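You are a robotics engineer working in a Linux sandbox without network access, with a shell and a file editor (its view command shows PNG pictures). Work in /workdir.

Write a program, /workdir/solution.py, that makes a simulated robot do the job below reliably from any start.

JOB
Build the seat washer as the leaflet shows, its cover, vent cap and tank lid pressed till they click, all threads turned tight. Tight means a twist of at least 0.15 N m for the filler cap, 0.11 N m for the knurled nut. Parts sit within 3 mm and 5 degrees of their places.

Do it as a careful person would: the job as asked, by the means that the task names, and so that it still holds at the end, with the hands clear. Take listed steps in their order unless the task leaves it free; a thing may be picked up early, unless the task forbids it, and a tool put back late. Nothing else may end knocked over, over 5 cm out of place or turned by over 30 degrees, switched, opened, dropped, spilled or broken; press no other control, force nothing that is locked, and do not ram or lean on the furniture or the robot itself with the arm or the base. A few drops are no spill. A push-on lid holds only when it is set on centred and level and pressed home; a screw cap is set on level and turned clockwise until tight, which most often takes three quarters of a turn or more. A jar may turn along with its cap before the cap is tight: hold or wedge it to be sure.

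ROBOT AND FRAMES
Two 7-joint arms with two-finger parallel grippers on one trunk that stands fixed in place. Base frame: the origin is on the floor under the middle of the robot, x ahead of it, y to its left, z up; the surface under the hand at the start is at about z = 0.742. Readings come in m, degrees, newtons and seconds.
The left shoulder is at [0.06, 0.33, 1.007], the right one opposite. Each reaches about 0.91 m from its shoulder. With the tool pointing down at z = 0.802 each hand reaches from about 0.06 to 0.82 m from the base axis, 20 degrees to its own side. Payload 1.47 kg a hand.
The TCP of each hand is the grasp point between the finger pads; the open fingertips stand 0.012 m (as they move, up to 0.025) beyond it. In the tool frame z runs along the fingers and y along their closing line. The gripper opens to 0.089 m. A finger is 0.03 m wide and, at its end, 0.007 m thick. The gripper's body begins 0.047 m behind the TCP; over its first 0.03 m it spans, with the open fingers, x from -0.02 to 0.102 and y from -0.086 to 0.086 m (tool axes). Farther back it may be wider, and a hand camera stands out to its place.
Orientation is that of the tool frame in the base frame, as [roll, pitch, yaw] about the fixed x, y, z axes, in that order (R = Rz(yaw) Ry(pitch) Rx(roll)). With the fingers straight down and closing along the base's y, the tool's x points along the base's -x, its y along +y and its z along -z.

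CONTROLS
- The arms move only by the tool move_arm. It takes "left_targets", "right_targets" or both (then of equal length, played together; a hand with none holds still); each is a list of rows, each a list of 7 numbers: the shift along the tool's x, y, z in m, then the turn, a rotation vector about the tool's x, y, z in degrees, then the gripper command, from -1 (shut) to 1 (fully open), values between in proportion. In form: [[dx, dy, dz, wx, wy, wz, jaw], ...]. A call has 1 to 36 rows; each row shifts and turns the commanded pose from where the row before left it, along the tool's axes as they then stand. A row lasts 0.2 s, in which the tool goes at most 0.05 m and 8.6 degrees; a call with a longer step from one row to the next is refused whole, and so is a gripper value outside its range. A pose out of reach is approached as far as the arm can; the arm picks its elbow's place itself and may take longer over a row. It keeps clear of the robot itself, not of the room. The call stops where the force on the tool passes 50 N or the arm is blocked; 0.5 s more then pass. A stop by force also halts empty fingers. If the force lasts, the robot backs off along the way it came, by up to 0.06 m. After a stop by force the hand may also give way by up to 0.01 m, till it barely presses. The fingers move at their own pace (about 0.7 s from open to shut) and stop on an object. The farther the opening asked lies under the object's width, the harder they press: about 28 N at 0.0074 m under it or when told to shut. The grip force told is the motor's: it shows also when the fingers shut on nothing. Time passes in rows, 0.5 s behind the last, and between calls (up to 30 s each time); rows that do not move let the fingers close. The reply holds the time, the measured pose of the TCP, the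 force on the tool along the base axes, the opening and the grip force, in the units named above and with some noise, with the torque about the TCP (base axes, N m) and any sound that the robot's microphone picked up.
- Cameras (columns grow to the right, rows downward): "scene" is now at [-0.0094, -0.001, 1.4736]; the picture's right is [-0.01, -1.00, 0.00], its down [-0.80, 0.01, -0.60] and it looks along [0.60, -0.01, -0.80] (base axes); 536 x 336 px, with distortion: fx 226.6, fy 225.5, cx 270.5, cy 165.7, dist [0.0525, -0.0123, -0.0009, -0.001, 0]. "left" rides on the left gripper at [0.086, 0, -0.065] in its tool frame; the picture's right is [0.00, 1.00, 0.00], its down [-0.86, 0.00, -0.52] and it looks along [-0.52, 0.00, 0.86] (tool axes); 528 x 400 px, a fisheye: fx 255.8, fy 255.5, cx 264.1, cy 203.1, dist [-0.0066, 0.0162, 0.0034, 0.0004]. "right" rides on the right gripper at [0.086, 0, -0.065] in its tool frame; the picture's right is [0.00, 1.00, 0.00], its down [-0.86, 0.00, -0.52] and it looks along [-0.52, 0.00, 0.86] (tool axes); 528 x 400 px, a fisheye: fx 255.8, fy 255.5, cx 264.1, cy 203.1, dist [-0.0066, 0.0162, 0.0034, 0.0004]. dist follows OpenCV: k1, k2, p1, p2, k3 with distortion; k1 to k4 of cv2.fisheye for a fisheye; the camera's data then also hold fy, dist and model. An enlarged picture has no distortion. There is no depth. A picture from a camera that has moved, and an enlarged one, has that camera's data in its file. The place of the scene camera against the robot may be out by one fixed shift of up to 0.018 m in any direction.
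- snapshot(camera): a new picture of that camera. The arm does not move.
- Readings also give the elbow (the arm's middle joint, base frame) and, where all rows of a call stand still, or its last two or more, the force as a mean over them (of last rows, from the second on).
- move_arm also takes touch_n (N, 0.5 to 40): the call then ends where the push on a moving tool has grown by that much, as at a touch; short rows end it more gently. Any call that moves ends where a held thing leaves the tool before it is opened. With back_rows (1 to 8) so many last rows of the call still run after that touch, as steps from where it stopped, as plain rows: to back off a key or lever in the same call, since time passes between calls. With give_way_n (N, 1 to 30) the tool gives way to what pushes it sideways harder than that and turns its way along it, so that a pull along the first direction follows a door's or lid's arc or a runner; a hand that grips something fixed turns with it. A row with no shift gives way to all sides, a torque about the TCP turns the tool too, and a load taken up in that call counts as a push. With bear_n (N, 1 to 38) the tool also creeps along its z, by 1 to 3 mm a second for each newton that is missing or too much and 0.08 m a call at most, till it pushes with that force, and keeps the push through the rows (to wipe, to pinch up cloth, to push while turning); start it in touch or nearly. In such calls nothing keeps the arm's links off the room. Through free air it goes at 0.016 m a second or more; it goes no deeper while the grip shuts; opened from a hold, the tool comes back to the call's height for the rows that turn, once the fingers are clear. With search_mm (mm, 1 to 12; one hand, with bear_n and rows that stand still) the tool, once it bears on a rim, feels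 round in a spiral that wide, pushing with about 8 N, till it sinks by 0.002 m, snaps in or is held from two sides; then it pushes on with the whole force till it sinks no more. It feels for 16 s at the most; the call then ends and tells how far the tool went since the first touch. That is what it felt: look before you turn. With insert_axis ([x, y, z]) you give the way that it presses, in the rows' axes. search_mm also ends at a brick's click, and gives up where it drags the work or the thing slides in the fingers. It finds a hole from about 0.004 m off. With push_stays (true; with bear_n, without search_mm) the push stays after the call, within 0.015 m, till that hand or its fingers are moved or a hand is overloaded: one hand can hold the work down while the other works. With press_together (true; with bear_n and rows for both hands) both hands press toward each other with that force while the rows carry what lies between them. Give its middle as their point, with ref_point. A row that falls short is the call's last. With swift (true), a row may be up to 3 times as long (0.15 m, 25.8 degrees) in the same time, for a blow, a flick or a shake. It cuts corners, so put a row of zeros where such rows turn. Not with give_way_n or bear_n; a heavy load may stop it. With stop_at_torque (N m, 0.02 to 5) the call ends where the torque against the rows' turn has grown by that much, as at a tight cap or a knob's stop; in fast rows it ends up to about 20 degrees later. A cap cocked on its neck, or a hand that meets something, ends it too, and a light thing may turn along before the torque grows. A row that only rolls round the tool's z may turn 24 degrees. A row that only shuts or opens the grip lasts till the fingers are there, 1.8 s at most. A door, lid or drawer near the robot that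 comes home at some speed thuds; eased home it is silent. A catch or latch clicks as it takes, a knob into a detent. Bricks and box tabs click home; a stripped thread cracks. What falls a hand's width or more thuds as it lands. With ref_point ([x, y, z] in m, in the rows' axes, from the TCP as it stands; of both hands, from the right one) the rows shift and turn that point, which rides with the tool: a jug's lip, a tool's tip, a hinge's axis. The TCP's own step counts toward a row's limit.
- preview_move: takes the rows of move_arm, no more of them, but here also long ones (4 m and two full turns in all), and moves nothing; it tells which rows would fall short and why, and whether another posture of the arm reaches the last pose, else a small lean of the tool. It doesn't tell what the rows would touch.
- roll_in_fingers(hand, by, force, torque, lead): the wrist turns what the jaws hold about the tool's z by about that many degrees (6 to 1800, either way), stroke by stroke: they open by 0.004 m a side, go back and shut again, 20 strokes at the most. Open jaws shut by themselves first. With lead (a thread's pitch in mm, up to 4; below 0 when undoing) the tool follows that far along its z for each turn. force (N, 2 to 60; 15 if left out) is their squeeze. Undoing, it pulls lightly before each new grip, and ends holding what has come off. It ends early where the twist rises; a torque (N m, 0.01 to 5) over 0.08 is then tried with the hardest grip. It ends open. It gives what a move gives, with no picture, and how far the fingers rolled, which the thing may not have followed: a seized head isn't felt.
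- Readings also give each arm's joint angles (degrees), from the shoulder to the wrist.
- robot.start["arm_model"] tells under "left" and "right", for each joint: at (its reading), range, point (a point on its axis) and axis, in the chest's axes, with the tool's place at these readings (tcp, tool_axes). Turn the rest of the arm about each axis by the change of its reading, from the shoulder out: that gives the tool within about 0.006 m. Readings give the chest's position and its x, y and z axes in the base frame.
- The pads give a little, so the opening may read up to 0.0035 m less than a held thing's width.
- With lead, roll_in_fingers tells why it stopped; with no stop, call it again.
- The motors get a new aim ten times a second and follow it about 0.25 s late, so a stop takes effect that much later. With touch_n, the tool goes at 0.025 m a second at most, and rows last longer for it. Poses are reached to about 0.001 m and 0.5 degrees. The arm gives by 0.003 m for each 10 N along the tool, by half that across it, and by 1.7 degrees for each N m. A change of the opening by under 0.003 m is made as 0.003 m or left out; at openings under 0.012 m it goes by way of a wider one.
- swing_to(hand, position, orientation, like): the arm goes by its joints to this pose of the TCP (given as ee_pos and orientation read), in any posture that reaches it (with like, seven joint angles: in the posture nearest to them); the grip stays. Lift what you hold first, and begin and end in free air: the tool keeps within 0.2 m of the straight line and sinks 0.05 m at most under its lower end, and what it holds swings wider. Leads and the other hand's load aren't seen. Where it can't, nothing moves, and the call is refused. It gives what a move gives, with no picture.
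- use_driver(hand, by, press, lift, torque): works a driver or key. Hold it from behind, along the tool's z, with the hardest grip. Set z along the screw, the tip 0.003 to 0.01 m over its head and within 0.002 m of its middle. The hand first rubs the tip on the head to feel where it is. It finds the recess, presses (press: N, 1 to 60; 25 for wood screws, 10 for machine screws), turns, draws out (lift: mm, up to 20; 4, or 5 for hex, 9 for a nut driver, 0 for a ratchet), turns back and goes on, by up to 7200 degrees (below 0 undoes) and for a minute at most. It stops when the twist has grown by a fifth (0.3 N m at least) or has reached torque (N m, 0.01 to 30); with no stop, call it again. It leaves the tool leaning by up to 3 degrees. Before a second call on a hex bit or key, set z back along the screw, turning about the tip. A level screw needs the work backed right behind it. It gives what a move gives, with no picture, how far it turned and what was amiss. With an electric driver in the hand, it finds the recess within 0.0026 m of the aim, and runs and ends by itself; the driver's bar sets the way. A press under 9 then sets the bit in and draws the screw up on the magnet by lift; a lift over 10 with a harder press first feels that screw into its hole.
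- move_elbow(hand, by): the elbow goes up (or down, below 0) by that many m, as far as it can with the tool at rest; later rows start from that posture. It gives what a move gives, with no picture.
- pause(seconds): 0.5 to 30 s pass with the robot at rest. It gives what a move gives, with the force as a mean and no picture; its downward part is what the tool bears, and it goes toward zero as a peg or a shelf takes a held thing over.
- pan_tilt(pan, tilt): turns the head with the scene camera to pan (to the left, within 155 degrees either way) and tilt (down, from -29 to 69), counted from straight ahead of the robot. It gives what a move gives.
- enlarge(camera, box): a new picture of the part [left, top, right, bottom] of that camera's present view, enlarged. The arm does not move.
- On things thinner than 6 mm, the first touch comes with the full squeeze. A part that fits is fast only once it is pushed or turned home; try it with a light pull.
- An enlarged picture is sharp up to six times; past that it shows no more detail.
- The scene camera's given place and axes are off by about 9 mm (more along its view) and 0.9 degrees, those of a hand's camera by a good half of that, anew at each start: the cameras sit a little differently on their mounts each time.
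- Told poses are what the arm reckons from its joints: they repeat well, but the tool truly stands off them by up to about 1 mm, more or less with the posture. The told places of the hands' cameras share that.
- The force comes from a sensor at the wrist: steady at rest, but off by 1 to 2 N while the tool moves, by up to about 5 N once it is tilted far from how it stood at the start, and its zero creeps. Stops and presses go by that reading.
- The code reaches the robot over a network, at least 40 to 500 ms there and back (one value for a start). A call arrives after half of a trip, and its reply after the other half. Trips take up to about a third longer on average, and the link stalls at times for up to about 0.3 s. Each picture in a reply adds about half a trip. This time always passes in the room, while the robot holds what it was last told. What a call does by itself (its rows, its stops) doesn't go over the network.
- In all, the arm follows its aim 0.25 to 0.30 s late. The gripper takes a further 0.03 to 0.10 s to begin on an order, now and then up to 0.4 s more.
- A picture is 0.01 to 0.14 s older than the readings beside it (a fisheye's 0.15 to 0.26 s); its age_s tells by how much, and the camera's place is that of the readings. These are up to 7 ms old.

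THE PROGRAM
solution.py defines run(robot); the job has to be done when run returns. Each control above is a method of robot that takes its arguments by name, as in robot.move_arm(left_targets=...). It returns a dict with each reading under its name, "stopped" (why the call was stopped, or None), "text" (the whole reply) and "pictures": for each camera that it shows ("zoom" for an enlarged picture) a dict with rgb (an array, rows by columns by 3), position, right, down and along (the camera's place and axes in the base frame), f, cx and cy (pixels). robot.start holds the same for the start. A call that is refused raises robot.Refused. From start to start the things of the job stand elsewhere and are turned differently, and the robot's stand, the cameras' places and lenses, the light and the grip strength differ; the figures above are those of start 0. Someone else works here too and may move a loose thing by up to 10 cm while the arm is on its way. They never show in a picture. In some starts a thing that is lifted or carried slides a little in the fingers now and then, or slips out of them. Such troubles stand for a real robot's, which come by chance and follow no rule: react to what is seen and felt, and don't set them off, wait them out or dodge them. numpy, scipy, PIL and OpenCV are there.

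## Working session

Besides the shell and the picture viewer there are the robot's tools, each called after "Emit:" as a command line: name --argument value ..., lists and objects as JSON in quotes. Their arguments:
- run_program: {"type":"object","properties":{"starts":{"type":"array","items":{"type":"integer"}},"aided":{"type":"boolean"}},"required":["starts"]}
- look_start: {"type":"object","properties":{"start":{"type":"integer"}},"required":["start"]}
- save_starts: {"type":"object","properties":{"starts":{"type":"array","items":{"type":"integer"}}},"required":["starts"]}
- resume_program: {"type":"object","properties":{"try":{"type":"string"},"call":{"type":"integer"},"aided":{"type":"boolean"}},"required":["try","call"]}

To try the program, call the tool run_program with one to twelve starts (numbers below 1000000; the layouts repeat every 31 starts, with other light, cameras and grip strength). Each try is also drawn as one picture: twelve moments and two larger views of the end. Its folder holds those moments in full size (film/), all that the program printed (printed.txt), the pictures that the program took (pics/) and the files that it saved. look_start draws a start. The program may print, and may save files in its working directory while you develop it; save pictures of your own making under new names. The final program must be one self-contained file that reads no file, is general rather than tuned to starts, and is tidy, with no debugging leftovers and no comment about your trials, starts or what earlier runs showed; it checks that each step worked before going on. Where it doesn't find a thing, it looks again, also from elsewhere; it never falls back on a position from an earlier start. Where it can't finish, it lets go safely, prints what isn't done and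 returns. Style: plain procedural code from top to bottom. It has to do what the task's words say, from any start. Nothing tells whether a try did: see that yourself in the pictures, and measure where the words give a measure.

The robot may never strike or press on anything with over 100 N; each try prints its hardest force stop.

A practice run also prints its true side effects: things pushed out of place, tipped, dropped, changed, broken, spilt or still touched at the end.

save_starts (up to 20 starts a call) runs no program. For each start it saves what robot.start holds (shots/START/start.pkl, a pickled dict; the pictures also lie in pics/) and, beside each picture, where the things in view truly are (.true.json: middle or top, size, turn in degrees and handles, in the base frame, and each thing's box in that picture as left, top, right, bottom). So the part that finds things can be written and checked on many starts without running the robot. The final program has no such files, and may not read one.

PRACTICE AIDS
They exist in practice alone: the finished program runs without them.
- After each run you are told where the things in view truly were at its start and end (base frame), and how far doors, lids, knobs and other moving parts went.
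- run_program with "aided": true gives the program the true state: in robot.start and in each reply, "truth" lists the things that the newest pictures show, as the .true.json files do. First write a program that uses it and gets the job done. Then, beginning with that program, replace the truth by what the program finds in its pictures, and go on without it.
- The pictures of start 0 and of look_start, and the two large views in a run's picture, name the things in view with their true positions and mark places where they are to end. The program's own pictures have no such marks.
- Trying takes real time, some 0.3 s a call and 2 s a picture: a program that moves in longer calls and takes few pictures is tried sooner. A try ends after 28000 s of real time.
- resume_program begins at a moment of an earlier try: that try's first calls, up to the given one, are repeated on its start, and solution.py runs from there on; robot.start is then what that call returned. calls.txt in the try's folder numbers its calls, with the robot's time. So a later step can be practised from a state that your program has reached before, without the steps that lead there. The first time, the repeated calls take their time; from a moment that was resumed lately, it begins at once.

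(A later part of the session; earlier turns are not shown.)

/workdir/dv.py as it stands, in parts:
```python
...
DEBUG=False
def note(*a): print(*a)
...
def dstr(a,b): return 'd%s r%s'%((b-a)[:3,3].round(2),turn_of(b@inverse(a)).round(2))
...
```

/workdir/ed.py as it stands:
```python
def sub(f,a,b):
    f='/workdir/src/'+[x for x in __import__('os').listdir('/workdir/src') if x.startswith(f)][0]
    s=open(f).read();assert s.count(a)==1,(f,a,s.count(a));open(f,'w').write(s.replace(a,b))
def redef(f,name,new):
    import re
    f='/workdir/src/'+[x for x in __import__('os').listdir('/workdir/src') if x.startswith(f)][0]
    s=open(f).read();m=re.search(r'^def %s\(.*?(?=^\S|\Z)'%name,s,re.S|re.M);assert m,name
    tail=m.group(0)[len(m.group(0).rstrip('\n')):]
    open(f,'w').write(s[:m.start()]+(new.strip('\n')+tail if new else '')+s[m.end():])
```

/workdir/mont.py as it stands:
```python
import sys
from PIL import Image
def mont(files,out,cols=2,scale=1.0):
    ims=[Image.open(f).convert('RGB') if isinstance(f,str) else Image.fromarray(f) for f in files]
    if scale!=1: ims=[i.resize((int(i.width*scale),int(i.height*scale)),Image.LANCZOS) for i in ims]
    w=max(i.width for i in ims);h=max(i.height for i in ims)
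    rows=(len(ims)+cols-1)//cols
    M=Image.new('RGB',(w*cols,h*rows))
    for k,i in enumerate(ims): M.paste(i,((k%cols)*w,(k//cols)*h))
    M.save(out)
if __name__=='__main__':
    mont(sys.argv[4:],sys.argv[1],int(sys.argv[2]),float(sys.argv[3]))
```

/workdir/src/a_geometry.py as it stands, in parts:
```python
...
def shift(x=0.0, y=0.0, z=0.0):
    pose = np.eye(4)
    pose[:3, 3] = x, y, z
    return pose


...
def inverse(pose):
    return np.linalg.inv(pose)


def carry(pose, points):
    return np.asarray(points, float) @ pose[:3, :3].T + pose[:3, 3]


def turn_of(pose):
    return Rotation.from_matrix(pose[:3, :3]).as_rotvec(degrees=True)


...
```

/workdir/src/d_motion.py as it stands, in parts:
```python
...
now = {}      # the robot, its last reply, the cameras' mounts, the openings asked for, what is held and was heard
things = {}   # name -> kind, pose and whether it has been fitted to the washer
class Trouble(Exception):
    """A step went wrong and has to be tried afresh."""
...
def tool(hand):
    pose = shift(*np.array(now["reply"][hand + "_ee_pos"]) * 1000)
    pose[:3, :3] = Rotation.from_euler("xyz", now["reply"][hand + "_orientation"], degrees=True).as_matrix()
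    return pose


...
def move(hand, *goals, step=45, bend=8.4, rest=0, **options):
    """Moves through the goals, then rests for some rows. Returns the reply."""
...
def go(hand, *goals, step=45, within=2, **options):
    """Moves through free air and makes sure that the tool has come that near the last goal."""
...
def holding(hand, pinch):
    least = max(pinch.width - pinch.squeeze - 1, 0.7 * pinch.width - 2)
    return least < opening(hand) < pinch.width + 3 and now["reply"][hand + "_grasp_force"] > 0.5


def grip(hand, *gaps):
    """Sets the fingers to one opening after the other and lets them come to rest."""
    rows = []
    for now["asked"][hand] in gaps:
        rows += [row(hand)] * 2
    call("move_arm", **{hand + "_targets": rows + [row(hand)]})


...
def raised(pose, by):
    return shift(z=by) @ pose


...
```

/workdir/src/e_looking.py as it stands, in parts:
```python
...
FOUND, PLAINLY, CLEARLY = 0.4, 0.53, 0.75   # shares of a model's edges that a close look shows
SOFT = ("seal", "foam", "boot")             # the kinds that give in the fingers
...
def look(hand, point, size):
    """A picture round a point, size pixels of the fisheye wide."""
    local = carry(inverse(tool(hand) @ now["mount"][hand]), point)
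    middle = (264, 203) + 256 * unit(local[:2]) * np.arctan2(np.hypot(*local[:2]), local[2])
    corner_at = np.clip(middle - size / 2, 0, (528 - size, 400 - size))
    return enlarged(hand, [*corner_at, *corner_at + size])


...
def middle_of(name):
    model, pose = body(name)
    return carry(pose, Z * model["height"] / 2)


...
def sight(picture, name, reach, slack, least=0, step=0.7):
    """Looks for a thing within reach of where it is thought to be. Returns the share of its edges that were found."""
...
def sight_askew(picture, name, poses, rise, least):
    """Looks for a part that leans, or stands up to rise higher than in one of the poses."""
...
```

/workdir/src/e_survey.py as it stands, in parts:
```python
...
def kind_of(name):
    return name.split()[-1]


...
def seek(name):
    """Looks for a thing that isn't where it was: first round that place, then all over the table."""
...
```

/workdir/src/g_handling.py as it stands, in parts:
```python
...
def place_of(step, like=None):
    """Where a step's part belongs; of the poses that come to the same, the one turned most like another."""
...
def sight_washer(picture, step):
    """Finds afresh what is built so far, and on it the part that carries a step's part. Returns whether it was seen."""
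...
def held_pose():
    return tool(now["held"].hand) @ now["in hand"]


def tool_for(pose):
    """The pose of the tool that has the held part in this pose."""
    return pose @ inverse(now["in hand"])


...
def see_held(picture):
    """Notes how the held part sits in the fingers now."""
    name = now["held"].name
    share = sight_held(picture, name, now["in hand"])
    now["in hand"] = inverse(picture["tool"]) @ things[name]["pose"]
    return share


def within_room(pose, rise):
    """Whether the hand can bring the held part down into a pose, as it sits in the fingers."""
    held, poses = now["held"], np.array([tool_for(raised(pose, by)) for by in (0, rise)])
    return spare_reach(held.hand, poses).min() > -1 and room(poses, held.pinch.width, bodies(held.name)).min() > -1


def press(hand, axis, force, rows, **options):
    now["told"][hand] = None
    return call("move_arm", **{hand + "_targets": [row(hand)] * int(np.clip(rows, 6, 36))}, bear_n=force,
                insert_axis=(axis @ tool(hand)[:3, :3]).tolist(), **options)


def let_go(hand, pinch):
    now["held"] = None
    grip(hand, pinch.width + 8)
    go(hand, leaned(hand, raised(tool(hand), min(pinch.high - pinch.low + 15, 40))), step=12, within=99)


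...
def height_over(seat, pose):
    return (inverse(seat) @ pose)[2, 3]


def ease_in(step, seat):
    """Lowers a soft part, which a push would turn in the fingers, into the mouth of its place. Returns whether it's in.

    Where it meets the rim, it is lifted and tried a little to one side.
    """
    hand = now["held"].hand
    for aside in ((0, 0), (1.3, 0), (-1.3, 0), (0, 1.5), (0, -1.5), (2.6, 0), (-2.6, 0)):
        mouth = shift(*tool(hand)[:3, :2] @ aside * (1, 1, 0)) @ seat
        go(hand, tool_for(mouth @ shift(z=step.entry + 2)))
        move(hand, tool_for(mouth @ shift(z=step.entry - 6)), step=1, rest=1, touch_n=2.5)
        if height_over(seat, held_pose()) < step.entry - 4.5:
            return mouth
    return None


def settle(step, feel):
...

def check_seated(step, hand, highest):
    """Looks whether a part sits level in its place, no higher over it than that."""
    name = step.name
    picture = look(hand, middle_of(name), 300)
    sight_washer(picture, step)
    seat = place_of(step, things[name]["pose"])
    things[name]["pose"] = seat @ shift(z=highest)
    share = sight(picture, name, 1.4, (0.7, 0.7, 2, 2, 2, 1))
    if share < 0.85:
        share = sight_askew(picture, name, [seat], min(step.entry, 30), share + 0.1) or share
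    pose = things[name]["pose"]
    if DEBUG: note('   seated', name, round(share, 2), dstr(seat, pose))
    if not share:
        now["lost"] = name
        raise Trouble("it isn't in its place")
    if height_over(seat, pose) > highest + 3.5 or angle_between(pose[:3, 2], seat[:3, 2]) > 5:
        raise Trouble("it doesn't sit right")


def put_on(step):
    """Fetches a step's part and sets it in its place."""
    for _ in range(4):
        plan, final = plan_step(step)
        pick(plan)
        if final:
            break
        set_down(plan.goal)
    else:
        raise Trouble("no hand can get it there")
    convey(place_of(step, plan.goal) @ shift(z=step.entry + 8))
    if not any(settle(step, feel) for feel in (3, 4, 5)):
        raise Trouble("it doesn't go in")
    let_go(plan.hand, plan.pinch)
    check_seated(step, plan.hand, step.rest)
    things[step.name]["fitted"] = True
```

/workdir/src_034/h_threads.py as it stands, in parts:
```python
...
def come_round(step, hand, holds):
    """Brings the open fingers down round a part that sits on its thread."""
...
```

```bash
cd /workdir && cat src/h_threads.py src/i_main.py; cat dev.py build.py ed.py
```

```text
# ---------------------------------------------------------------- making parts fast

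# For each part that clicks: the opening of the fingers whose tips press on it, and the height at which they do.
CLICKS = {"cover": (42, 104), "vent": (30, 22), "lid": (4, 27.6)}
# For each thread: its pitch, and the twist to turn it to, which lies well over the one asked for.
THREADS = {"nut": (1.0, 0.15), "cap": (3.0, 0.21)}


def come_over(step, hand, pose, rise, gap):
    """Brings the hand over a pose in the frame of a fitted part, and looks where that part is exactly."""
    goal = leaned(hand, raised(things[step.name]["pose"] @ pose, rise))
    if np.linalg.norm((tool(hand) - goal)[:2, 3]) > 30 or angle_between(tool(hand)[:3, 2], goal[:3, 2]) > 15:
        swing(hand, at_height(hand, goal, HIGH))
    go(hand, goal)
    grip(hand, gap)
    check_seated(step, hand, step.rest)


def click(step):
    """Presses a part home with the fingertips."""
    name, (gap, top) = step.name, CLICKS[step.name]
    presses = np.array([shift(z=top) @ pointing(spin, tilt) @ shift(np.clip(3.5 * tilt, -14, 14), 0, -fingertip(gap))
                        for spin in range(0, 360, 15) for tilt in range(-16, 17, 4)])
    poses = things[name]["pose"] @ presses
    cost = {hand: costs(hand, poses, gap, bodies(name), poses[0, :3, 3], 30, 4) + [miss(hand, pose) / 60 for pose in poses]
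            for hand in SIDE}
    hand = min(SIDE, key=lambda hand: cost[hand].min())
    if not np.isfinite(cost[hand].min()):
        raise Trouble("no hand can press it")
    chosen = presses[cost[hand].argmin()]
    take_turn(hand)
    come_over(step, hand, chosen, 30, gap)
    on_it = things[name]["pose"] @ chosen
    go(hand, raised(on_it, 6), step=12)
    if not move(hand, raised(on_it, -7), step=2, touch_n=4)["stopped"]:
        raise Trouble("the fingertips missed it")
    for force in (22, 30, 38):
        press(hand, -Z, force, 8)
        if "snap" in now["heard"]:
            break
    go(hand, raised(on_it, 30), step=12)
    if "snap" not in now["heard"]:
        raise Trouble("it doesn't click")
    grip(hand, 60)
    check_seated(step, hand, 0)


def strokes_for(name, hand, others, most):
    """The longest clockwise run of holds, 10 degrees apart, in which the hand can turn a part where it sits."""
    pose, pinch, best = things[name]["pose"], PINCHES[name][0], []
    facing = outward(hand, pose @ hold(pinch, 0, 0)) - bearing(pose[:3, 0])
    for tilt in range(0, 21, 4):
        holds = np.array([hold(pinch, facing + roll, tilt) for roll in range(140, -141, -10)])
        good = (spare_reach(hand, raised(pose @ holds, 8)) > 5) & (room(pose @ holds, pinch.width + 8, others) > 1)
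        for first in sorted(range(len(good)), key=lambda k: abs(k + most / 2 - len(good) / 2)):
            count = np.argmin(np.r_[good[first:first + most], False])
            if count > len(best) + 1:
                best = holds[first:first + count]
    return best


def arc(hand, name, end):
    """Poses that lead the hand round a part's axis to the end pose."""
    middle, start = things[name]["pose"], tool(hand)
    roll = roll_between(hand, start, end)
    unrolled = turn(-middle[:3, 2] * roll, middle[:3, 3]) @ end
    shares = np.linspace(0, 1, int(abs(roll) / 19.5) + 2)[1:]
    return [turn(middle[:3, 2] * roll * k, middle[:3, 3]) @ between(hand, start, unrolled, k) for k in shares]


def come_round(step, hand, holds):
    """Brings the open fingers down round a part that sits on its thread."""
    if len(holds) < 4:
        raise Trouble("there is no room to turn it")
    come_over(step, hand, holds[0], 30, PINCHES[step.name][0].width + 8)
    pose = things[step.name]["pose"] @ holds[0]
    go(hand, leaned(hand, raised(pose, 22)), step=12)
    lower(hand, pose)


def stroke(step, hand, holds, **options):
    """Rolls back round a part, grips it, turns it through the holds and lets go.

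    Returns after how many degrees the turn was stopped, if it was.
    """
    name, pinch = step.name, PINCHES[step.name][0]
    start = things[name]["pose"]
    move(hand, *arc(hand, name, start @ holds[0]), bend=21, rest=2, swift=True)
    go(hand, start @ holds[0])
    grip(hand, pinch.width - pinch.squeeze)
    if not holding(hand, pinch):
        raise Trouble("the fingers missed it")
    lead = np.clip(height_over(place_of(step), start), 0, THREADS[name][0] * (len(holds) - 1) / 36)
    stopped = move(hand, *arc(hand, name, start @ shift(z=-lead) @ holds[-1]), **options)["stopped"]
    turned = abs(roll_between(hand, start @ holds[0], tool(hand)))
    things[name]["pose"] = start @ shift(z=-min(lead, THREADS[name][0] * turned / 360))
    grip(hand, pinch.width + 8)
    return turned if stopped else None


def steady_motor(hand):
    """Pinches the impeller from the side with the other hand, so that the motor can't turn along with the nut.

    Returns the holds in which this hand can turn the nut beside it.
    """
    helper, impeller, pinch = other(hand), things["impeller"]["pose"], PINCHES["impeller"][0]
    toward = bearing(shoulder(helper) - impeller[:3, 3]) - bearing(impeller[:3, 0])
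    best = (-np.inf, None, [])
    for aside in range(-60, 61, 10):
        for tilt in (50, 55, 60):
            pose = impeller @ shift(z=4) @ pointing(toward + aside, -tilt) @ shift(12.5, 0, 7 - fingertip(pinch.width))
            free = room(np.array([raised(pose, by) for by in (0, 30, 60)]), pinch.width + LEEWAY, bodies("impeller", "nut")).min()
            if free > 2:
                holds = strokes_for("nut", hand, bodies("nut") + [(hand_shape(pinch.width), pose)], 6)
                merit = 3 * len(holds) - 40 / free - abs(aside) / 20 - abs(tilt - 55) / 5
                if merit > best[0]:
                    best = (merit, pose, holds)
    _, pose, holds = best
    if len(holds) < 4:
        raise Trouble("there is no room to hold the motor")
    take_turn(helper)
    swing(helper, raised(pose, 170))
    grip(helper, pinch.width + LEEWAY)
    go(helper, raised(pose, 35))
    lower(helper, pose)
    take_hold(helper, pinch)
    return holds


def screw(step):
    """Turns a part that rests on the start of its thread down until it is tight."""
    name, pinch, (pitch, torque) = step.name, PINCHES[step.name][0], THREADS[step.name]
    hand = max(SIDE, key=lambda hand: spare_reach(hand, place_of(step) @ hold(pinch, 0, 0)))
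    take_turn(hand)
    holds = strokes_for(name, hand, bodies(name), 29 if name == "nut" else 14)
    come_round(step, hand, holds)
    if name == "nut":
        turns = np.clip(height_over(place_of(step), things[name]["pose"]) + 2, 0, step.rest + 1) / pitch
        for _ in range(int(np.ceil(turns * 36 / (len(holds) - 1)))):
            stroke(step, hand, holds, bend=21, rest=1, swift=True)
        let_go(hand, pinch)
        holds = steady_motor(hand)
        come_round(step, hand, holds)
    before = None
    for _ in range(40):
        stop = stroke(step, hand, holds, bend=4, stop_at_torque=torque)
        if before is not None and stop is not None and stop < 30:
            break
        before = stop
    else:
        raise Trouble("it doesn't get tight")
    let_go(hand, pinch)
    check_seated(step, hand, 0)
    if name == "nut":
        park(hand)
        let_go(other(hand), PINCHES["impeller"][0])
# ---------------------------------------------------------------- the job

def clear_hands():
    """Puts down what is held and takes both hands up."""
    held = now["held"]
    if held and holding(held.hand, held.pinch):
        places = [shift(*place) @ turn(Z * bearing(held_pose()[:3, 0])) for place in free_places(held.name, bodies(held.name))]
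        on_table = lying(held.start) or held.start[2, 3] < FLOOR + 8
        set_down(next((pose for pose in [held.start] * int(on_table) + places if within_room(pose, 30)), held.start))
    elif held:
        things[held.name]["pose"] = shift(*held_pose()[:2, 3], FLOOR)
        now.update(held=None, lost=held.name)
    for hand in sorted(SIDE, key=lambda hand: -tool(hand)[2, 3]):
        if now["reply"][hand + "_grasp_force"] > 0.5:
            grip(hand, opening(hand) + 10)
        withdraw(hand)


def fit(step):
    """Does one step of the leaflet, starting it afresh when something goes wrong."""
    for attempt in range(7):
        try:
            clear_hands()
            for name in (now["lost"], None if step.name in things else step.name):
                if name:
                    seek(name)
            now["lost"] = None
            if not things[step.name]["fitted"]:
                put_on(step)
            if step.fastening == "click":
                click(step)
            if step.fastening == "thread":
                screw(step)
            return
        except (Trouble, now["robot"].Refused) as trouble:
            print(f"{step.name}: {trouble}")
    raise Trouble(f"the {step.name} can't be fitted")


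def run(robot):
    things.clear()
    now.update(robot=robot, reply=robot.start, mount={}, told={},
               asked=dict.fromkeys(SIDE, FULLY_OPEN), held=None, lost=None, heard="")
    to_do = list(STEPS)
    try:
        for hand in SIDE:
            calibrate(hand)
        survey()
        while to_do:
            fit(to_do[0])
            to_do.pop(0)
    except (Trouble, robot.Refused) as trouble:
        print(f"Giving up: {trouble}.")
    try:
        clear_hands()
        for hand in SIDE:
            park(hand)
    except (Trouble, robot.Refused) as trouble:
        print(f"The hands aren't parked: {trouble}.")
    print("Not done: " + ", ".join(step.name for step in to_do) if to_do else "The seat washer is built.")

# ================================================================ development hooks
import pickle, time, base64, traceback, os
np.set_printoptions(precision=2, suppress=True, linewidth=170)
DEV = {"calls": 0, "pics": 0, "truth": {}, "items": {}}
LOG = open("log.txt", "w")
def note(*a):
    LOG.write(' '.join(map(str, a)) + '\n'); LOG.flush()
def pstr(T): return '%s tilt %.1f yaw %.1f' % (T[:3, 3].round(2), angle_between(T[:3, 2], Z), bearing(T[:3, 0]))
def dstr(a, b):
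    d = inverse(a) @ b
    return 'd%s r%s' % ((b - a)[:3, 3].round(2), turn_of(b @ inverse(a)).round(2))
_call = call
def call(control, **k):
    DEV["calls"] += 1
    try:
        r = _call(control, **k)
    except Exception as e:
        note('#%d' % DEV["calls"], control, 'REFUSED', e); raise
    if r.get("truth"): DEV["truth"] = r["truth"]
    if "clock" in r:
        h = k.get("hand") or ("left" if "left_targets" in k else "right" if "right_targets" in k else DEV.get("hand", "left"))
        DEV["hand"] = h
        opts = {a: (np.round(b, 2).tolist() if isinstance(b, list) else b) for a, b in k.items() if a not in ("hand", "position", "orientation", "like") and not a.endswith("_targets")}
        extra = {a: b for a, b in r.items() if a not in DEV["keys"] and "joints allow" not in a and not a.startswith("stopped") and "mean force" not in a}
        note('#%d' % DEV["calls"], '%.0fs' % r["clock"], control[:5], h[0].upper(), len(k.get(h + "_targets", "")), opts or '', (np.array(r[h + "_ee_pos"]) * 1000).round(1).tolist(),
             'F', r[h + "_contact_force"], 'Tz', r[h + "_wrist_torque"][2], 'g %.1f' % (r[h + "_finger_gap"] * 1000), r[h + "_grasp_force"],
             ('J%s' % np.round(r[h + "_joint angles"]).astype(int).tolist()) if len(k.get(h + "_targets", "123456789")) > 8 and control != "pause" else '', (r["stopped"] or '').replace("the force on the tool changed by as much as was asked","TOUCH").split("; the commanded")[0], extra or '')
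    return r
_enlarged = enlarged
def enlarged(hand, box, rows=None):
    p = _enlarged(hand, box, rows); DEV["pics"] += 1; p["id"] = DEV["calls"]; p["hand"] = hand
    ok, png = cv2.imencode('.png', p["rgb"])
    pickle.dump(dict({k: v for k, v in p.items() if k not in ("tone", "fields", "noise", "rgb")}, png=png, things=pickle.loads(pickle.dumps(things)), truth=DEV["truth"],
                     now=plain_now()), open("p%04d.pkl" % p["id"], "wb"))
    note('#%d' % DEV["calls"], 'picture', hand)
    return p
def plain_now():
    d = {k: v for k, v in now.items() if k not in ("robot", "reply")}
    if d.get("held"): d["held"] = tuple(tuple(x) if isinstance(x, tuple) else x for x in d["held"])
    return d
def _mark(picture, name):
    if "id" in picture:
        with open("p%04d.pkl" % picture["id"], "ab") as f: pickle.dump((name, things[name]["pose"]), f)
def _mark2(picture, pose):
    if "id" in picture:
        with open("p%04d.pkl" % picture["id"], "ab") as f: pickle.dump(("base", pose), f)
_askew = sight_askew
def sight_askew(picture, name, *a, **k):
    s = _askew(picture, name, *a, **k); note('   askew', name, round(s, 2), pstr(things[name]["pose"])); _mark(picture, name); return s
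_sight = sight
def sight(picture, name, *a, **k):
    before = things[name]["pose"]; s = _sight(picture, name, *a, **k)
    note('   sight', name, s if not isinstance(s, float) else round(s, 2), dstr(before, things[name]["pose"]), pstr(things[name]["pose"])); _mark(picture, name)
    return s
_sight_held = sight_held
def sight_held(picture, name, in_hand, *a, **k):
    s = _sight_held(picture, name, in_hand, *a, **k); d = inverse(picture["tool"]) @ things[name]["pose"]
    note('   held', name, s if not isinstance(s, float) else round(s, 2), dstr(in_hand, d)); _mark(picture, name)
    return s
def checkpoint(tag, **extra):
    note('=== checkpoint', tag, 'call', DEV["calls"])
    pickle.dump(dict(now=plain_now(), things=things, calls=DEV["calls"], extra=extra), open("state_%s.pkl" % tag.replace(' ', '_'), "wb"))
def dev_begin(robot):
    DEV["keys"] = set(robot.start) | {"truth", "taken"}
    DEV["keys"] = {k for k in DEV["keys"] if k.startswith(("left_", "right_", "chest", "head")) or k in ("stopped", "text", "clock", "pictures", "arm_model", "truth")}
    if RESUME:
        s = pickle.loads(base64.b64decode(RESUME)); now.update(s["now"]); things.update(s["things"]); DEV["calls"] = s["calls"]
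        now.update(robot=robot, reply=robot.start)
        if now["held"]: now["held"] = Plan(*now["held"])._replace(pinch=Pinch(*now["held"][3]))
        return s["extra"]
TRUE = {"washer base": "base", "clean tank": "clean", "strainer": "strainer", "waste tank": "waste", "float": "float", "motor boot": "boot", "motor": "motor", "impeller": "impeller",
        "foam filter": "foam", "brush nozzle": "nozzle", "filler cap": "cap", "tank lid": "lid", "knurled nut": "nut", "motor cover": "cover", "tank seal": "seal", "vent cap": "vent"}

DEBUG = True
def true_of(kind, near):
    c = [t for t in DEV["truth"] if TRUE.get(t["name"]) == kind]
    return min(c, key=lambda t: np.linalg.norm(np.array(t["centre"]) * 1000 - near)) if c else None
def true_note(name):
    t = true_of(things[name]["kind"], middle_of(name))
    if t: note('      true-minus-mine', name, (np.array(t["centre"]) * 1000 - middle_of(name)).round(1), 'true', t["centre"], 'tilt', t["tilt"], 'yaw', t["yaw"])
def _wrap(fname, before=None, after=None):
    f = globals()[fname]
    def g(*a, **k):
        if before: before(*a, **k)
        r = f(*a, **k)
        if after: after(r, *a, **k)
        return r
    globals()[fname] = g
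def _plan_note(r, step):
    p, final = r
    note('PLAN', p.name, 'final' if final else 'RELAY', '%.0f' % p.cost, p.hand, 'pinch', p.pinch.width, 'tilt %.0f' % angle_between(p.hold[:3, 2], -Z), 'from', p.start[:3, 3].round(), 'roll %.0f' % wrist_roll(p.hand, p.start @ p.hold), 'to', p.goal[:3, 3].round(), 'roll %.0f' % wrist_roll(p.hand, p.goal @ p.hold))
_wrap('plan_step', after=_plan_note)
_wrap('fit', before=lambda step: checkpoint(step.name, first=STEPS.index(step)))
_wrap('search', after=lambda r, P, kind, *a: note('   search', kind, len(P), '%.2f' % r[0], '' if r[1] is None else pstr(r[1])))
_wrap('see_held', after=lambda r, p: true_note(now["held"].name))
_wrap('sight_loose', after=lambda r, p, name: true_note(name))
_wrap('check_seated', after=lambda r, step, *a: true_note(step.name))
_wrap('press', after=lambda r, *a, **k: now["held"] and note('   pressed', now["held"].name, [dstr(place_of(s, held_pose()), held_pose()) for s in STEPS if s.name == now["held"].name]))
_wrap('stroke', after=lambda r, *a, **k: note('   stroke', r))
_wrap('calibrate', after=lambda r, h: note('mount', h, dstr(CAMERA_MOUNT, now["mount"][h])))
_print = print
def print(*a):
    _print(*a); note('!!!', *a)
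_run = run
def run(robot):
    try:
        extra = dev_begin(robot)
        if not RESUME: return _run(robot)
        for step in STEPS[extra["first"]:LAST]: fit(step)
        clear_hands()
    except Exception as e:
        note(traceback.format_exc()); _print('CRASH', repr(e)[:200])
LAST = 99
"""build.py [exp.py|-] [run_dir tag]   (no arguments: the final program)"""
import glob,sys,base64,pickle
src='\n\n'.join(open(f).read().rstrip('\n')+'\n' for f in sorted(glob.glob('/workdir/src/[a-z]_*.py')))
if len(sys.argv)>1:
    st=None
    if len(sys.argv)>3:
        raw=open(f'/workdir/runs/{sys.argv[2]}/state_{sys.argv[3]}.pkl','rb').read();d=pickle.loads(raw);d['calls']=int(sys.argv[4]) if len(sys.argv)>4 else d['calls'];raw=pickle.dumps(d);st=base64.b64encode(raw).decode();print('resume at call',pickle.loads(raw)['calls'])
    src+='\nRESUME=%r\n'%st+open('/workdir/dev.py').read()
    if sys.argv[1]!='-': src+=open(sys.argv[1]).read()
else:
    src=''.join(l for l in src.splitlines(True) if 'if DEBUG:' not in l)
compile(src,'solution.py','exec');open('/workdir/solution.py','w').write(src);print(src.count('\n'),'lines')
def sub(f,a,b):
    f='/workdir/src/'+[x for x in __import__('os').listdir('/workdir/src') if x.startswith(f)][0]
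    s=open(f).read();assert s.count(a)==1,(f,a,s.count(a));open(f,'w').write(s.replace(a,b))
def redef(f,name,new):
    import re
    f='/workdir/src/'+[x for x in __import__('os').listdir('/workdir/src') if x.startswith(f)][0]
    s=open(f).read();m=re.search(r'^def %s\(.*?(?=^\S|\Z)'%name,s,re.S|re.M);assert m,name
    tail=m.group(0)[len(m.group(0).rstrip('\n')):]
    open(f,'w').write(s[:m.start()]+(new.strip('\n')+tail if new else '')+s[m.end():])
```

```bash
cd /workdir && cat ctx.py lg.py; ls runs | tail -30; for s in 2 4 7; do for p in "pressed first seal" "pressed boot" "pressed foam"; do python3 ctx.py 034_start$s "$p" 3 0 1 170; done; done
```

```text
import sys,re
# ctx.py run pattern before after [nth] [width]
L=open('/workdir/runs/%s/log.txt'%sys.argv[1]).read().split('\n')
k=[i for i,l in enumerate(L) if re.search(sys.argv[2],l)][int(sys.argv[5]) if len(sys.argv)>5 else 0]
for l in L[max(k-int(sys.argv[3]),0):k+int(sys.argv[4])+1]:
    l=re.sub(r'\s+',' ',l);l=re.sub(r"J\[.*?\]|Tz \S+|'insert_axis': \[.*?\]|move_ | \((right|left) hand\)","",l).replace("'","").replace('[ ','[');print(l[:int(sys.argv[6]) if len(sys.argv)>6 else 150])
import sys,re
# compact log: lg.py run [from_tag [to_tag]] ; only non-call lines
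L=open('/workdir/runs/%s/log.txt'%sys.argv[1]).read().split('\n')
pat=sys.argv[2] if len(sys.argv)>2 else 'PLAN|!!!|held|pressed|seated|Trace|Error'
last=''
for l in L:
    if l.startswith('#'): last=l.split()[0]
    if re.search(pat,l): print(last if not l.startswith('#') else '',re.sub(r'\s+',' ',l)[:int(sys.argv[3]) if len(sys.argv)>3 else 130])
026_start11
026_start2
026_start3
026_start4
026_start5
026_start6
026_start7
026_start8
026_start9
027_start1
027_start3
027_start5
027_start9
028_start1
028_start3
028_start5
028_start9
029_start5
030_start5
031_start5
032_start5
033_start5
034_start1
034_start2
034_start4
034_start5
034_start6
034_start7
034_start8
034_start9
#78 182s R 14 {bear_n: 8, } [645.6, -89.6, 827.5] F [-3.2, -1.1, 5.2]  g 34.0 8.6  
 pressed boot [d[-0.13 0. 10.39] r[-0.19 -0.14 -0. ]]
#79 185s R 10 {bear_n: 8, , search_mm: 3} [646.4, -89.9, 820.6] F [0.6, 0.0, -0.5]  g 34.0 7.8  stopped in row 10: it sank and bears again, or is held from two sides {the
 pressed boot [d[1.1 0.19 3.49] r[0.35 -0.62 -0. ]]
#105 228s L 14 {bear_n: 8, } [646.3, -40.6, 827.4] F [1.8, -0.9, 5.5]  g 33.8 6.8  
 pressed boot [d[2.03 -1.18 9.76] r[-0.38 -0.66 0. ]]
#106 233s L 9 {bear_n: 8, , search_mm: 3} [646.0, -40.4, 820.1] F [0.8, -0.2, 1.1]  g 33.8 6.7  stopped in row 9: it sank and bears again, or is held from two sides {the 
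 pressed boot [d[1.52 -0.66 2.45] r[-0.01 -0.41 0. ]]Traceback (most recent call last):
  File "/workdir/ctx.py", line 4, in <module>
    k=[i for i,l in enumerate(L) if re.search(sys.argv[2],l)][int(sys.argv[5]) if len(sys.argv)>5 else 0]
      ~~~~~~~~~~~~~~~~~~~~~~~~~~~~~~~~~~~~~~~~~~~~~~~~~~~~~~~^^^^^^^^^^^^^^^^^^^^^^^^^^^^^^^^^^^^^^^^^^^^
IndexError: list index out of range
Traceback (most recent call last):
  File "/workdir/ctx.py", line 4, in <module>
    k=[i for i,l in enumerate(L) if re.search(sys.argv[2],l)][int(sys.argv[5]) if len(sys.argv)>5 else 0]
      ~~~~~~~~~~~~~~~~~~~~~~~~~~~~~~~~~~~~~~~~~~~~~~~~~~~~~~~^^^^^^^^^^^^^^^^^^^^^^^^^^^^^^^^^^^^^^^^^^^^
IndexError: list index out of range
Traceback (most recent call last):
  File "/workdir/ctx.py", line 4, in <module>
    k=[i for i,l in enumerate(L) if re.search(sys.argv[2],l)][int(sys.argv[5]) if len(sys.argv)>5 else 0]
      ~~~~~~~~~~~~~~~~~~~~~~~~~~~~~~~~~~~~~~~~~~~~~~~~~~~~~~~^^^^^^^^^^^^^^^^^^^^^^^^^^^^^^^^^^^^^^^^^^^^
IndexError: list index out of range
Traceback (most recent call last):
  File "/workdir/ctx.py", line 4, in <module>
    k=[i for i,l in enumerate(L) if re.search(sys.argv[2],l)][int(sys.argv[5]) if len(sys.argv)>5 else 0]
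      ~~~~~~~~~~~~~~~~~~~~~~~~~~~~~~~~~~~~~~~~~~~~~~~~~~~~~~~^^^^^^^^^^^^^^^^^^^^^^^^^^^^^^^^^^^^^^^^^^^^
IndexError: list index out of range
Traceback (most recent call last):
  File "/workdir/ctx.py", line 4, in <module>
    k=[i for i,l in enumerate(L) if re.search(sys.argv[2],l)][int(sys.argv[5]) if len(sys.argv)>5 else 0]
      ~~~~~~~~~~~~~~~~~~~~~~~~~~~~~~~~~~~~~~~~~~~~~~~~~~~~~~~^^^^^^^^^^^^^^^^^^^^^^^^^^^^^^^^^^^^^^^^^^^^
IndexError: list index out of range
Traceback (most recent call last):
  File "/workdir/ctx.py", line 4, in <module>
    k=[i for i,l in enumerate(L) if re.search(sys.argv[2],l)][int(sys.argv[5]) if len(sys.argv)>5 else 0]
      ~~~~~~~~~~~~~~~~~~~~~~~~~~~~~~~~~~~~~~~~~~~~~~~~~~~~~~~^^^^^^^^^^^^^^^^^^^^^^^^^^^^^^^^^^^^^^^^^^^^
IndexError: list index out of range
Traceback (most recent call last):
  File "/workdir/ctx.py", line 4, in <module>
    k=[i for i,l in enumerate(L) if re.search(sys.argv[2],l)][int(sys.argv[5]) if len(sys.argv)>5 else 0]
      ~~~~~~~~~~~~~~~~~~~~~~~~~~~~~~~~~~~~~~~~~~~~~~~~~~~~~~~^^^^^^^^^^^^^^^^^^^^^^^^^^^^^^^^^^^^^^^^^^^^
IndexError: list index out of range
```

```bash
cd /workdir && for s in 2 4 7; do for p in "pressed seal" "pressed boot" "pressed foam"; do python3 ctx.py 034_start$s "pressed ${p#pressed }|pressed first ${p#pressed }" 3 0 0 130 2>/dev/null; done; echo; done
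```

```text
#40 104s R 3 [644.7, 4.1, 803.3] F [-0.2, 0.1, 0.5]  g 23.6 2.4 
#41 106s R 4 {touch_n: 3} [645.4, 4.4, 793.7] F [0.2, 0.1, 0.4]  g 23.9 3.4 stopped in row 4: TOUCH 
#42 108s R 6 {bear_n: 6, } [645.4, 4.5, 792.8] F [-0.7, -0.5, 6.4]  g 23.9 3.8 
 pressed first seal [d[0.39 0.72 -0.46] r[0.21 0.04 -0. ]]
#76 177s R 3 [645.7, -90.0, 844.9] F [-0.1, -0.2, -0.1]  g 34.0 8.2 
#77 178s R 8 {touch_n: 3} [645.8, -89.8, 839.1] F [-0.3, -0.2, 0.2]  g 34.0 8.3 stopped in row 4: TOUCH 
#78 182s R 14 {bear_n: 8, } [645.6, -89.6, 827.5] F [-3.2, -1.1, 5.2]  g 34.0 8.6  
 pressed boot [d[-0.13 0. 10.39] r[-0.19 -0.14 -0. ]]
#296 674s R 3 [643.6, -90.7, 905.2] F [-0.6, -0.5, 1.1]  g 39.5 2.3 
#297 676s R 4 {touch_n: 3} [644.3, -90.6, 896.9] F [-0.7, -0.4, 0.9]  g 39.5 1.7 stopped in row 4: the held thing left the tool 
#298 678s R 6 {bear_n: 4, } [644.2, -90.4, 894.6] F [-1.4, -0.7, 3.7]  g 39.5 1.7 
 pressed foam [d[0.57 0.24 0.02] r[0.17 -0.43 -0. ]]

#57 133s L 3 [645.6, 54.2, 804.9] F [-0.2, 0.0, -0.2]  g 23.2 1.2 
#58 135s L 4 {touch_n: 3} [645.1, 53.8, 795.2] F [0.1, 0.1, -0.1]  g 23.9 3.5 stopped in row 4: TOUCH 
#59 137s L 6 {bear_n: 6, } [645.4, 53.9, 792.3] F [-2.5, 0.5, 6.2]  g 23.9 3.5 
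 pressed first seal [d[0.16 -0.44 -2.56] r[-0.08 -0.09 0. ]]
#103 223s L 3 [644.5, -40.0, 846.4] F [0.1, 0.2, -0.3]  g 33.8 6.6 
#104 225s L 8 {touch_n: 3} [645.1, -40.0, 840.1] F [0.3, 0.1, 0.4]  g 33.8 6.4 stopped in row 4: TOUCH 
#105 228s L 14 {bear_n: 8, } [646.3, -40.6, 827.4] F [1.8, -0.9, 5.5]  g 33.8 6.8  
 pressed boot [d[2.03 -1.18 9.76] r[-0.38 -0.66 0. ]]
#308 683s R 3 [644.6, -40.1, 906.6] F [-0.1, -0.3, -0.5]  g 39.9 1.2 
#309 685s R 4 {touch_n: 3} [645.0, -40.0, 899.1] F [-0.4, 0.2, -0.4]  g 39.9 1.6 stopped in row 4: TOUCH 
#310 687s R 7 {bear_n: 4, } [644.9, -39.9, 894.3] F [-1.1, 0.4, 3.7]  g 39.9 1.8 
 pressed foam [d[0.46 0.35 -2.1 ] r[0.22 -0.19 -0. ]]

#40 99s R 3 [715.6, 5.6, 805.0] F [0.2, 0.8, 0.2]  g 24.1 4.5 
#41 101s R 4 {touch_n: 3} [715.8, 5.9, 794.4] F [-0.1, 0.6, 0.7]  g 25.6 8.1 stopped in row 4: TOUCH 
#42 103s R 6 {bear_n: 6, } [716.3, 6.1, 793.7] F [-2.4, -0.1, 5.4]  g 25.6 8.3 
 pressed first seal [d[0.24 -0.03 -0.89] r[-0.07 -0.15 0. ]]
#76 171s R 3 [712.0, -87.4, 844.5] F [0.0, 0.8, 0.2]  g 34.1 7.4 
#77 174s R 8 {touch_n: 3} [711.8, -87.1, 816.7] F [-0.1, 0.3, 1.1]  g 33.5 7.3 stopped in row 8: TOUCH 
#78 176s R 6 {bear_n: 8, } [712.6, -86.5, 815.4] F [-1.5, 0.0, 7.2]  g 34.1 6.6 
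 pressed boot [d[0.95 1.28 -0.8 ] r[0.16 -0.32 -0. ]]
#274 596s R 3 [710.7, -88.4, 906.4] F [0.4, 0.4, 0.5]  g 39.6 1.3 
#275 598s R 4 {touch_n: 3} [711.1, -88.1, 899.7] F [0.1, 0.2, 0.2]  g 39.6 1.8 stopped in row 4: TOUCH 
#276 600s R 7 {bear_n: 4, } [710.9, -87.6, 895.3] F [-0.1, 0.3, 3.7]  g 39.6 2.1 
 pressed foam [d[-0.74 0.22 -1.29] r[-0.2 -0.02 -0. ]]
```

```bash
cd /workdir && cat > e1.py <<'EOF'
from ed import *
redef('g_','ease_in','''
def ease_in(step, seat):
    """Lowers a soft part, which a push would turn in the fingers, into the mouth of its place.

    Where it meets the rim, it is lifted and tried a little to one side. Returns the seat as the hand felt it, if it did.
    """
    hand = now["held"].hand
    for aside in ((0, 0), (1.3, 0), (-1.3, 0), (0, 1.5), (0, -1.5), (2.6, 0), (-2.6, 0)):
        mouth = shift(*tool(hand)[:3, :2] @ aside * (1, 1, 0)) @ seat
        go(hand, tool_for(mouth @ shift(z=step.entry + 2)))
        move(hand, tool_for(mouth @ shift(z=step.entry - 6)), step=1, rest=1, touch_n=2.5)
        if height_over(seat, held_pose()) < step.entry - 4.5:
            return mouth
    return None
''')
redef('g_','settle','''
def line_up(step):
    """Looks at the held part and at its place, and returns the pose in which it will sit there."""
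    picture = look(now["held"].hand, carry(place_of(step), Z * (step.entry + 15)), 300)
    things[step.name]["pose"] = held_pose()
    if not sight_washer(picture, step):
        now["lost"] = "base"
        raise Trouble("the base isn't where it was")
    if see_held(picture) < FOUND:
        raise Trouble("it doesn't sit in the fingers as it should")
    seat = place_of(step, held_pose())
    if not within_room(seat, step.entry):
        raise Trouble("it has slid too far in the fingers")
    return seat


def settle(step, feel):
    """Lowers the held part into its place, feeling round for the way in if need be. Returns whether it went in."""
    hand, seat = now["held"].hand, line_up(step)
    now["heard"] = ""
    if kind_of(step.name) in SOFT:
        felt = ease_in(step, seat)
        seat = seat if felt is None else felt
    else:
        go(hand, tool_for(seat @ shift(z=step.entry + 2)))
    move(hand, tool_for(seat @ shift(z=step.rest - 3)), step=4, touch_n=3)
    for options in ({}, {"search_mm": feel}):
        press(hand, -seat[:3, 2], step.push, 6 + (height_over(seat, held_pose()) - step.rest) / 2, **options)
        if not holding(hand, now["held"].pinch):
            raise Trouble("it slipped out of the fingers")
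        if height_over(seat, held_pose()) < step.rest + min(4, (step.entry - step.rest) / 2):
            things[step.name]["pose"] = seat @ shift(z=step.rest)
            return True
    go(hand, tool_for(seat @ shift(z=step.entry + 8)), step=10)
    return False


def sits_right(step, highest):
    """Whether a step's part is thought to sit level in its place, no higher over it than that."""
    pose = things[step.name]["pose"]
    off = inverse(place_of(step, pose)) @ pose
    return np.hypot(*off[:2, 3]) < 4 and -5 < off[2, 3] < highest + 3.5 and np.linalg.norm(turn_of(off)) < 5
''')
redef('g_','check_seated','''
def check_seated(step, hand, highest):
    """Looks whether a part sits in its place, no higher over it than that. If not, it counts as loose unless it is fast."""
    name = step.name
    picture = look(hand, middle_of(name), 300)
    sight_washer(picture, step)
    seat = place_of(step, things[name]["pose"])
    things[name]["pose"] = seat @ shift(z=highest)
    share = sight(picture, name, 1.4, (0.7, 0.7, 2, 2, 2, 1))
    if share < 0.85:
        share = sight_askew(picture, name, [seat], min(step.entry, 30), share + 0.1) or share
    if DEBUG: note('   seated', name, round(share, 2), dstr(seat, things[name]["pose"]))
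    right = share > 0 and sits_right(step, highest)
    things[name]["fitted"] = right or now["fast"] == name
    if not share:
        now["lost"] = name
    if not right:
        raise Trouble("it doesn't sit right")
''')
sub('g_','''    check_seated(step, plan.hand, step.rest)
    things[step.name]["fitted"] = True
''','''    check_seated(step, plan.hand, step.rest)
''')
sub('g_','''    let_go(plan.hand, plan.pinch)
    check_seated(step, plan.hand, step.rest)
''','''    if "snap" in now["heard"] and step.fastening == "click":
        now["fast"] = step.name
    let_go(plan.hand, plan.pinch)
    check_seated(step, plan.hand, step.rest)
''')
sub('h_','''    go(hand, raised(on_it, 30), step=12)
    if "snap" not in now["heard"]:
        raise Trouble("it doesn't click")
    grip(hand, 60)
    check_seated(step, hand, 0)
''','''    if "snap" in now["heard"]:
        now["fast"] = name
    go(hand, raised(on_it, 30), step=12)
    if now["fast"] != name:
        things[name]["fitted"] = False
        raise Trouble("it doesn't click")
''')
sub('h_','''    come_round(step, hand, holds)
    if name == "nut":
        turns''','''    come_round(step, hand, holds)
    now["fast"] = name
    if name == "nut":
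        turns''')
sub('i_','''            for name in (now["lost"], None if step.name in things else step.name):
                if name:
                    seek(name)
            now["lost"] = None
''','''            for name in (now["lost"], None if step.name in things else step.name):
                if name:
                    seek(name)
                if name == step.name:
                    things[name]["fitted"] = now["fast"] == name or sits_right(step, step.rest)
            now["lost"] = None
''')
sub('i_','''held=None, lost=None, heard="")''','''held=None, lost=None, fast=None, heard="")''')
EOF
python3 e1.py && python3 build.py - && cat dv.py t8.py t10.py
```

```text
1822 lines
import glob,pickle,sys,time
for f in sorted(glob.glob('/workdir/src/[a-y]_*.py')): exec(compile(open(f).read(),f,'exec'))
from mont import mont
np.set_printoptions(precision=2,suppress=True,linewidth=170)
def oldpic(p,mount=None):
    T=np.eye(4);T[:3,3]=p['tool'][0]*1000;T[:3,:3]=p['tool'][1]
    return develop(dict(rgb=p['rgb'],f=p['f'],centre=np.array([p['cx'],p['cy']]),tool=T,camera=T@(CAMERA_MOUNT if mount is None else mount),gap=p.get('gap',.0888)*1000))
def oldmount(c):
    return CAMERA_MOUNT@shift(*c[:3]*1000)@turn(np.degrees(c[3:]))
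def overlay(pic,items,sc=1,gamma=False):
    im=pic['rgb']
    if gamma: im=(np.sqrt(im/255.)*255).astype(np.uint8)
    im=cv2.resize(im,None,fx=sc,fy=sc,interpolation=cv2.INTER_CUBIC)
    for model,pose,others in items:
        for p in pixels(pic,carry(pose,outline(pic,model,pose,others)[:,:3])):
            cv2.circle(im,(int(((p[0]+.5)*sc-.5)*16),int(((p[1]+.5)*sc-.5)*16)),14,(255,0,255),-1,cv2.LINE_AA,4)
    return im
def pstr(T): return '%s tilt %.1f yaw %.1f'%(T[:3,3].round(2),angle_between(T[:3,2],Z),bearing(T[:3,0]))
def fitparams(make,g,pics,poses,slack=(5,5,1.0,.3,.3,10),prior=0.3):
    """fit named dimensions of a model (edges only) over pictures"""
    from scipy.optimize import least_squares
    K=list(g);x0=np.array([g[k] for k in K],float);x=x0.copy();P0=list(poses);poses=list(poses);n=len(pics)
    for w in(2,1.5,1.0,.7,.5,.5):
        m=make(dict(zip(K,x)));M=[]
        for i,p in enumerate(pics):
            eye=p['camera'][:3,3];E=m['edges'];W=carry(poses[i],E[:,:3])
            ok=in_frame(p,pixels(p,W))&unhidden(W,eye,m,poses[i],-.35)&unhidden(W,eye,hand_shape(p['gap']),p['tool'],-.1)
            at,nr=edge_normals(p,poses[i],E);d,s=nearest_edges(p,at,nr,max(1.5,w*pixels_per_mm(p,poses[i][:3,3])));M.append((at+nr*d[:,None],nr,ok&(s>2)))
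        def mk(i,d): return shift(*d[:3])@turn(d[3:],P0[i][:3,3])@P0[i]
        def res(v):
            E=make(dict(zip(K,v)))['edges'];D=v[len(K):].reshape(n,6)
            return np.concatenate([((pixels(p,carry(mk(i,D[i]),E[:,:3]))-M[i][0])*M[i][1]).sum(1)*M[i][2] for i,p in enumerate(pics)]+[(v[:len(K)]-x0)*prior,(D/slack).ravel()*2])
        D=np.zeros(n*6) if w==2 else v[len(K):]
        v=least_squares(res,np.r_[x,D],loss='soft_l1',f_scale=.6,max_nfev=12).x;x=v[:len(K)];poses=[mk(i,v[len(K):].reshape(n,6)[i]) for i in range(n)]
    return dict(zip(K,x.round(2).tolist())),poses
def loadpic(run,i):
    f=open('/workdir/runs/%s/p%04d.pkl'%(run,i),'rb');p=pickle.load(f);p['rgb']=cv2.imdecode(p['png'],1);p['marks']=[]
    if int(run[:3])<30: p['camera']=p['tool']@FINGER_OFFSET@inverse(p['tool'])@p['camera']
    while True:
        try: p['marks'].append(pickle.load(f))
        except EOFError: break
    return develop(p)
def restore(p):
    things.clear();things.update(pickle.loads(pickle.dumps(p['things'])));now.update(p['now'])
def showpics(run,ids,out='v.png',cols=3,sc=1,dots=True,gamma=True):
    ims=[]
    for i in ids:
        p=loadpic(run,i);restore(p)
        for n,T in p['marks']: things[n]['pose']=T
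        ims.append(overlay(p,[(*body(n),bodies(n)) for n in dict(p['marks'])] if dots else [],1,gamma)[::-1,::-1])
    mont(ims,out,cols,sc)
import json
TRUE = {"washer base": "base", "clean tank": "clean", "strainer": "strainer", "waste tank": "waste", "float": "float", "motor boot": "boot", "motor": "motor", "impeller": "impeller",
        "foam filter": "foam", "brush nozzle": "nozzle", "filler cap": "cap", "tank lid": "lid", "knurled nut": "nut", "motor cover": "cover", "tank seal": "seal", "vent cap": "vent"}
def truth(s):
    d={}
    for c in ('scene','left','right'):
        t=json.load(open(f'/workdir/shots/{s}/pics/000_{c}.true.json'))
        for x in [v for v in t.values() if isinstance(v,list)][0] if isinstance(t,dict) else t: d[(x['name'],tuple(x['centre']))]=x
    return list(d.values())
def scene(s):
    things.clear()
    for t in truth(s):
        k=TRUE[t["name"]];n=k
        if k=="seal": n="second seal" if "first seal" in things else "first seal"
        T=shift(t["centre"][0]*1000,t["centre"][1]*1000,742)@turn(Z*t["yaw"])
        if t.get('tilt',0)>45: T=raised(T,29)@turn(Y*90)@shift(z=-52)
        things[n]={"kind":k,"pose":T,"fitted":False}
    P=np.array([t["pose"][:2,3] for t in things.values()]);now["area"]=(P.min(0)-30,P.max(0)+30);now['floor']=742
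import os
def surveypics(run):
    ids=sorted(int(f[1:5]) for f in os.listdir('/workdir/runs/'+run) if f[0]=='p' and f.endswith('.pkl'))
    P=[loadpic(run,i) for i in ids[4:10]];T={}
    for p in P:
        for t in p['truth']:
            if t['name'] in TRUE: T[(t['name'],tuple(t['centre']))]=t
    return P,list(T.values())
DEBUG=False
def note(*a): print(*a)
def _mark2(*a): pass
def dstr(a,b): return 'd%s r%s'%((b-a)[:3,3].round(2),turn_of(b@inverse(a)).round(2))
def picids(run): return sorted(int(f[1:5]) for f in os.listdir('/workdir/runs/'+run) if f[0]=='p' and f.endswith('.pkl'))
def rawpic(run,i):
    f=open('/workdir/runs/%s/p%04d.pkl'%(run,i),'rb');p=pickle.load(f);p['marks']=[]
    while True:
        try: p['marks'].append(pickle.load(f))
        except EOFError: break
    return p
def tr(p,kind,near=None):
    c=[t for t in p['truth'] if TRUE.get(t['name'])==kind]
    return min(c,key=lambda t:0 if near is None else np.linalg.norm(np.array(t['centre'])*1000-near)) if c else None
exec(open('dv.py').read())
S=[int(a) for a in sys.argv[1:]] or range(12)
_search=search
def search(P,k,*a):
    m,pose=_search(P,k,*a);M[k]=min(M.get(k,1),m);return m,pose
for s in S:
    P,T=surveypics('026_start%d'%s);t0=time.time()
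    P=[develop(dict(p,rgb=p['rgb'][:436])) for p in P];it=iter(P+P)
    overview=lambda *a:next(it)
    things.clear();out=[];M={};survey()
    for n,th in things.items():
            k=th['kind'];pose=th['pose']
            c=[t for t in T if TRUE[t['name']]==k]
            e=''
            if c:
                t=min(c,key=lambda t:np.linalg.norm(np.array(t['centre'])*1000-middle_of(n)));d=np.linalg.norm(np.array(t['centre'][:2])*1000-middle_of(n)[:2])
                if d>6:e+=' D%.0f'%d
                if k in('base','clean','waste','lid','nozzle'):
                    a=wrap(bearing(pose[:3,0])-t['yaw']) if k=='base' else wrap(2*(bearing(pose[:3,0])-t['yaw']))/2
                    if abs(a)>3.5:e+=' A%.0f'%a
                if k=='cover' and t['tilt']>45 and abs(wrap(bearing(pose[:3,2])-t['yaw']))>4:e+=' ax%.0f/%.0f'%(bearing(pose[:3,2]),t['yaw'])
            if e or M[k]<.43:out.append('%s:%.2f%s'%(k[:5],M[k],e))
    t1=time.time();mv=[keep_track(p) for p in P[2:4]]
    print(s,'%.0fs'%(t1-t0),len(things),' '.join(out),mv,'%.0fs'%(time.time()-t1),flush=True)
    pickle.dump((things,now['area']),open('/tmp/found%d.pkl'%s,'wb'))
exec(open('dv.py').read())
S=[int(a) for a in sys.argv[1:]] or range(12)
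for s in S:
    th,now['area']=pickle.load(open('/tmp/found%d.pkl'%s,'rb'));things.clear();things.update(th)
    if s==3: things['cover']['pose']=things['cover']['pose']@turn(X*180,(0,0,52))
    out=[];t0=time.time()
    for st in STEPS:
        n=st[0];o=n.replace(' seal','')[:4]+':';big=0
        for k in range(4):
            try: p,final=plan_step(st)
            except Trouble: o+='FAIL';big=1;break
            o+='%s%.0f%s%.0f%s'%('' if p.name==n else '('+p.name+')',p.cost,p.hand[0].upper(),angle_between(p.hold[:3,2],-Z),'b'*PINCHES[things[p.name]['kind']].index(p.pinch))
            big|=p.cost>33 or not final or p.pinch!=PINCHES[things[p.name]['kind']][0] or n=='cover'
            if final:break
            things[p.name]['pose']=p.goal;o+='>'
        if big:out.append(o)
        things[n].update(pose=place_of(st),fitted=True)
    print(s,'%.0fs'%(time.time()-t0),' '.join(out),flush=True)
```

```bash
cd /workdir && export OMP_NUM_THREADS=1 OPENBLAS_NUM_THREADS=1; (python3 t8.py 0 1 2 3 4 5 > o1.txt 2>&1 &  python3 t8.py 6 7 8 9 10 11 > o2.txt 2>&1; wait); cat o1.txt o2.txt
```

```text
0 32s 18  [False, False] 0s
1 33s 18 cap:0.37 [False, False] 1s
2 39s 18 motor:0.40 [False, False] 1s
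3 37s 18  [False, False] 1s
4 34s 18  [False, False] 1s
5 32s 18  [False, False] 0s
6 32s 18 cover:0.66 ax-91/179 [False, False] 1s
7 42s 18 cover:0.35 [False, False] 1s
8 37s 18 stand:0.30 [False, False] 1s
9 46s 18 base:0.42 [False, False] 1s
10 30s 18  [False, False] 0s
11 32s 18  [False, False] 1s
```

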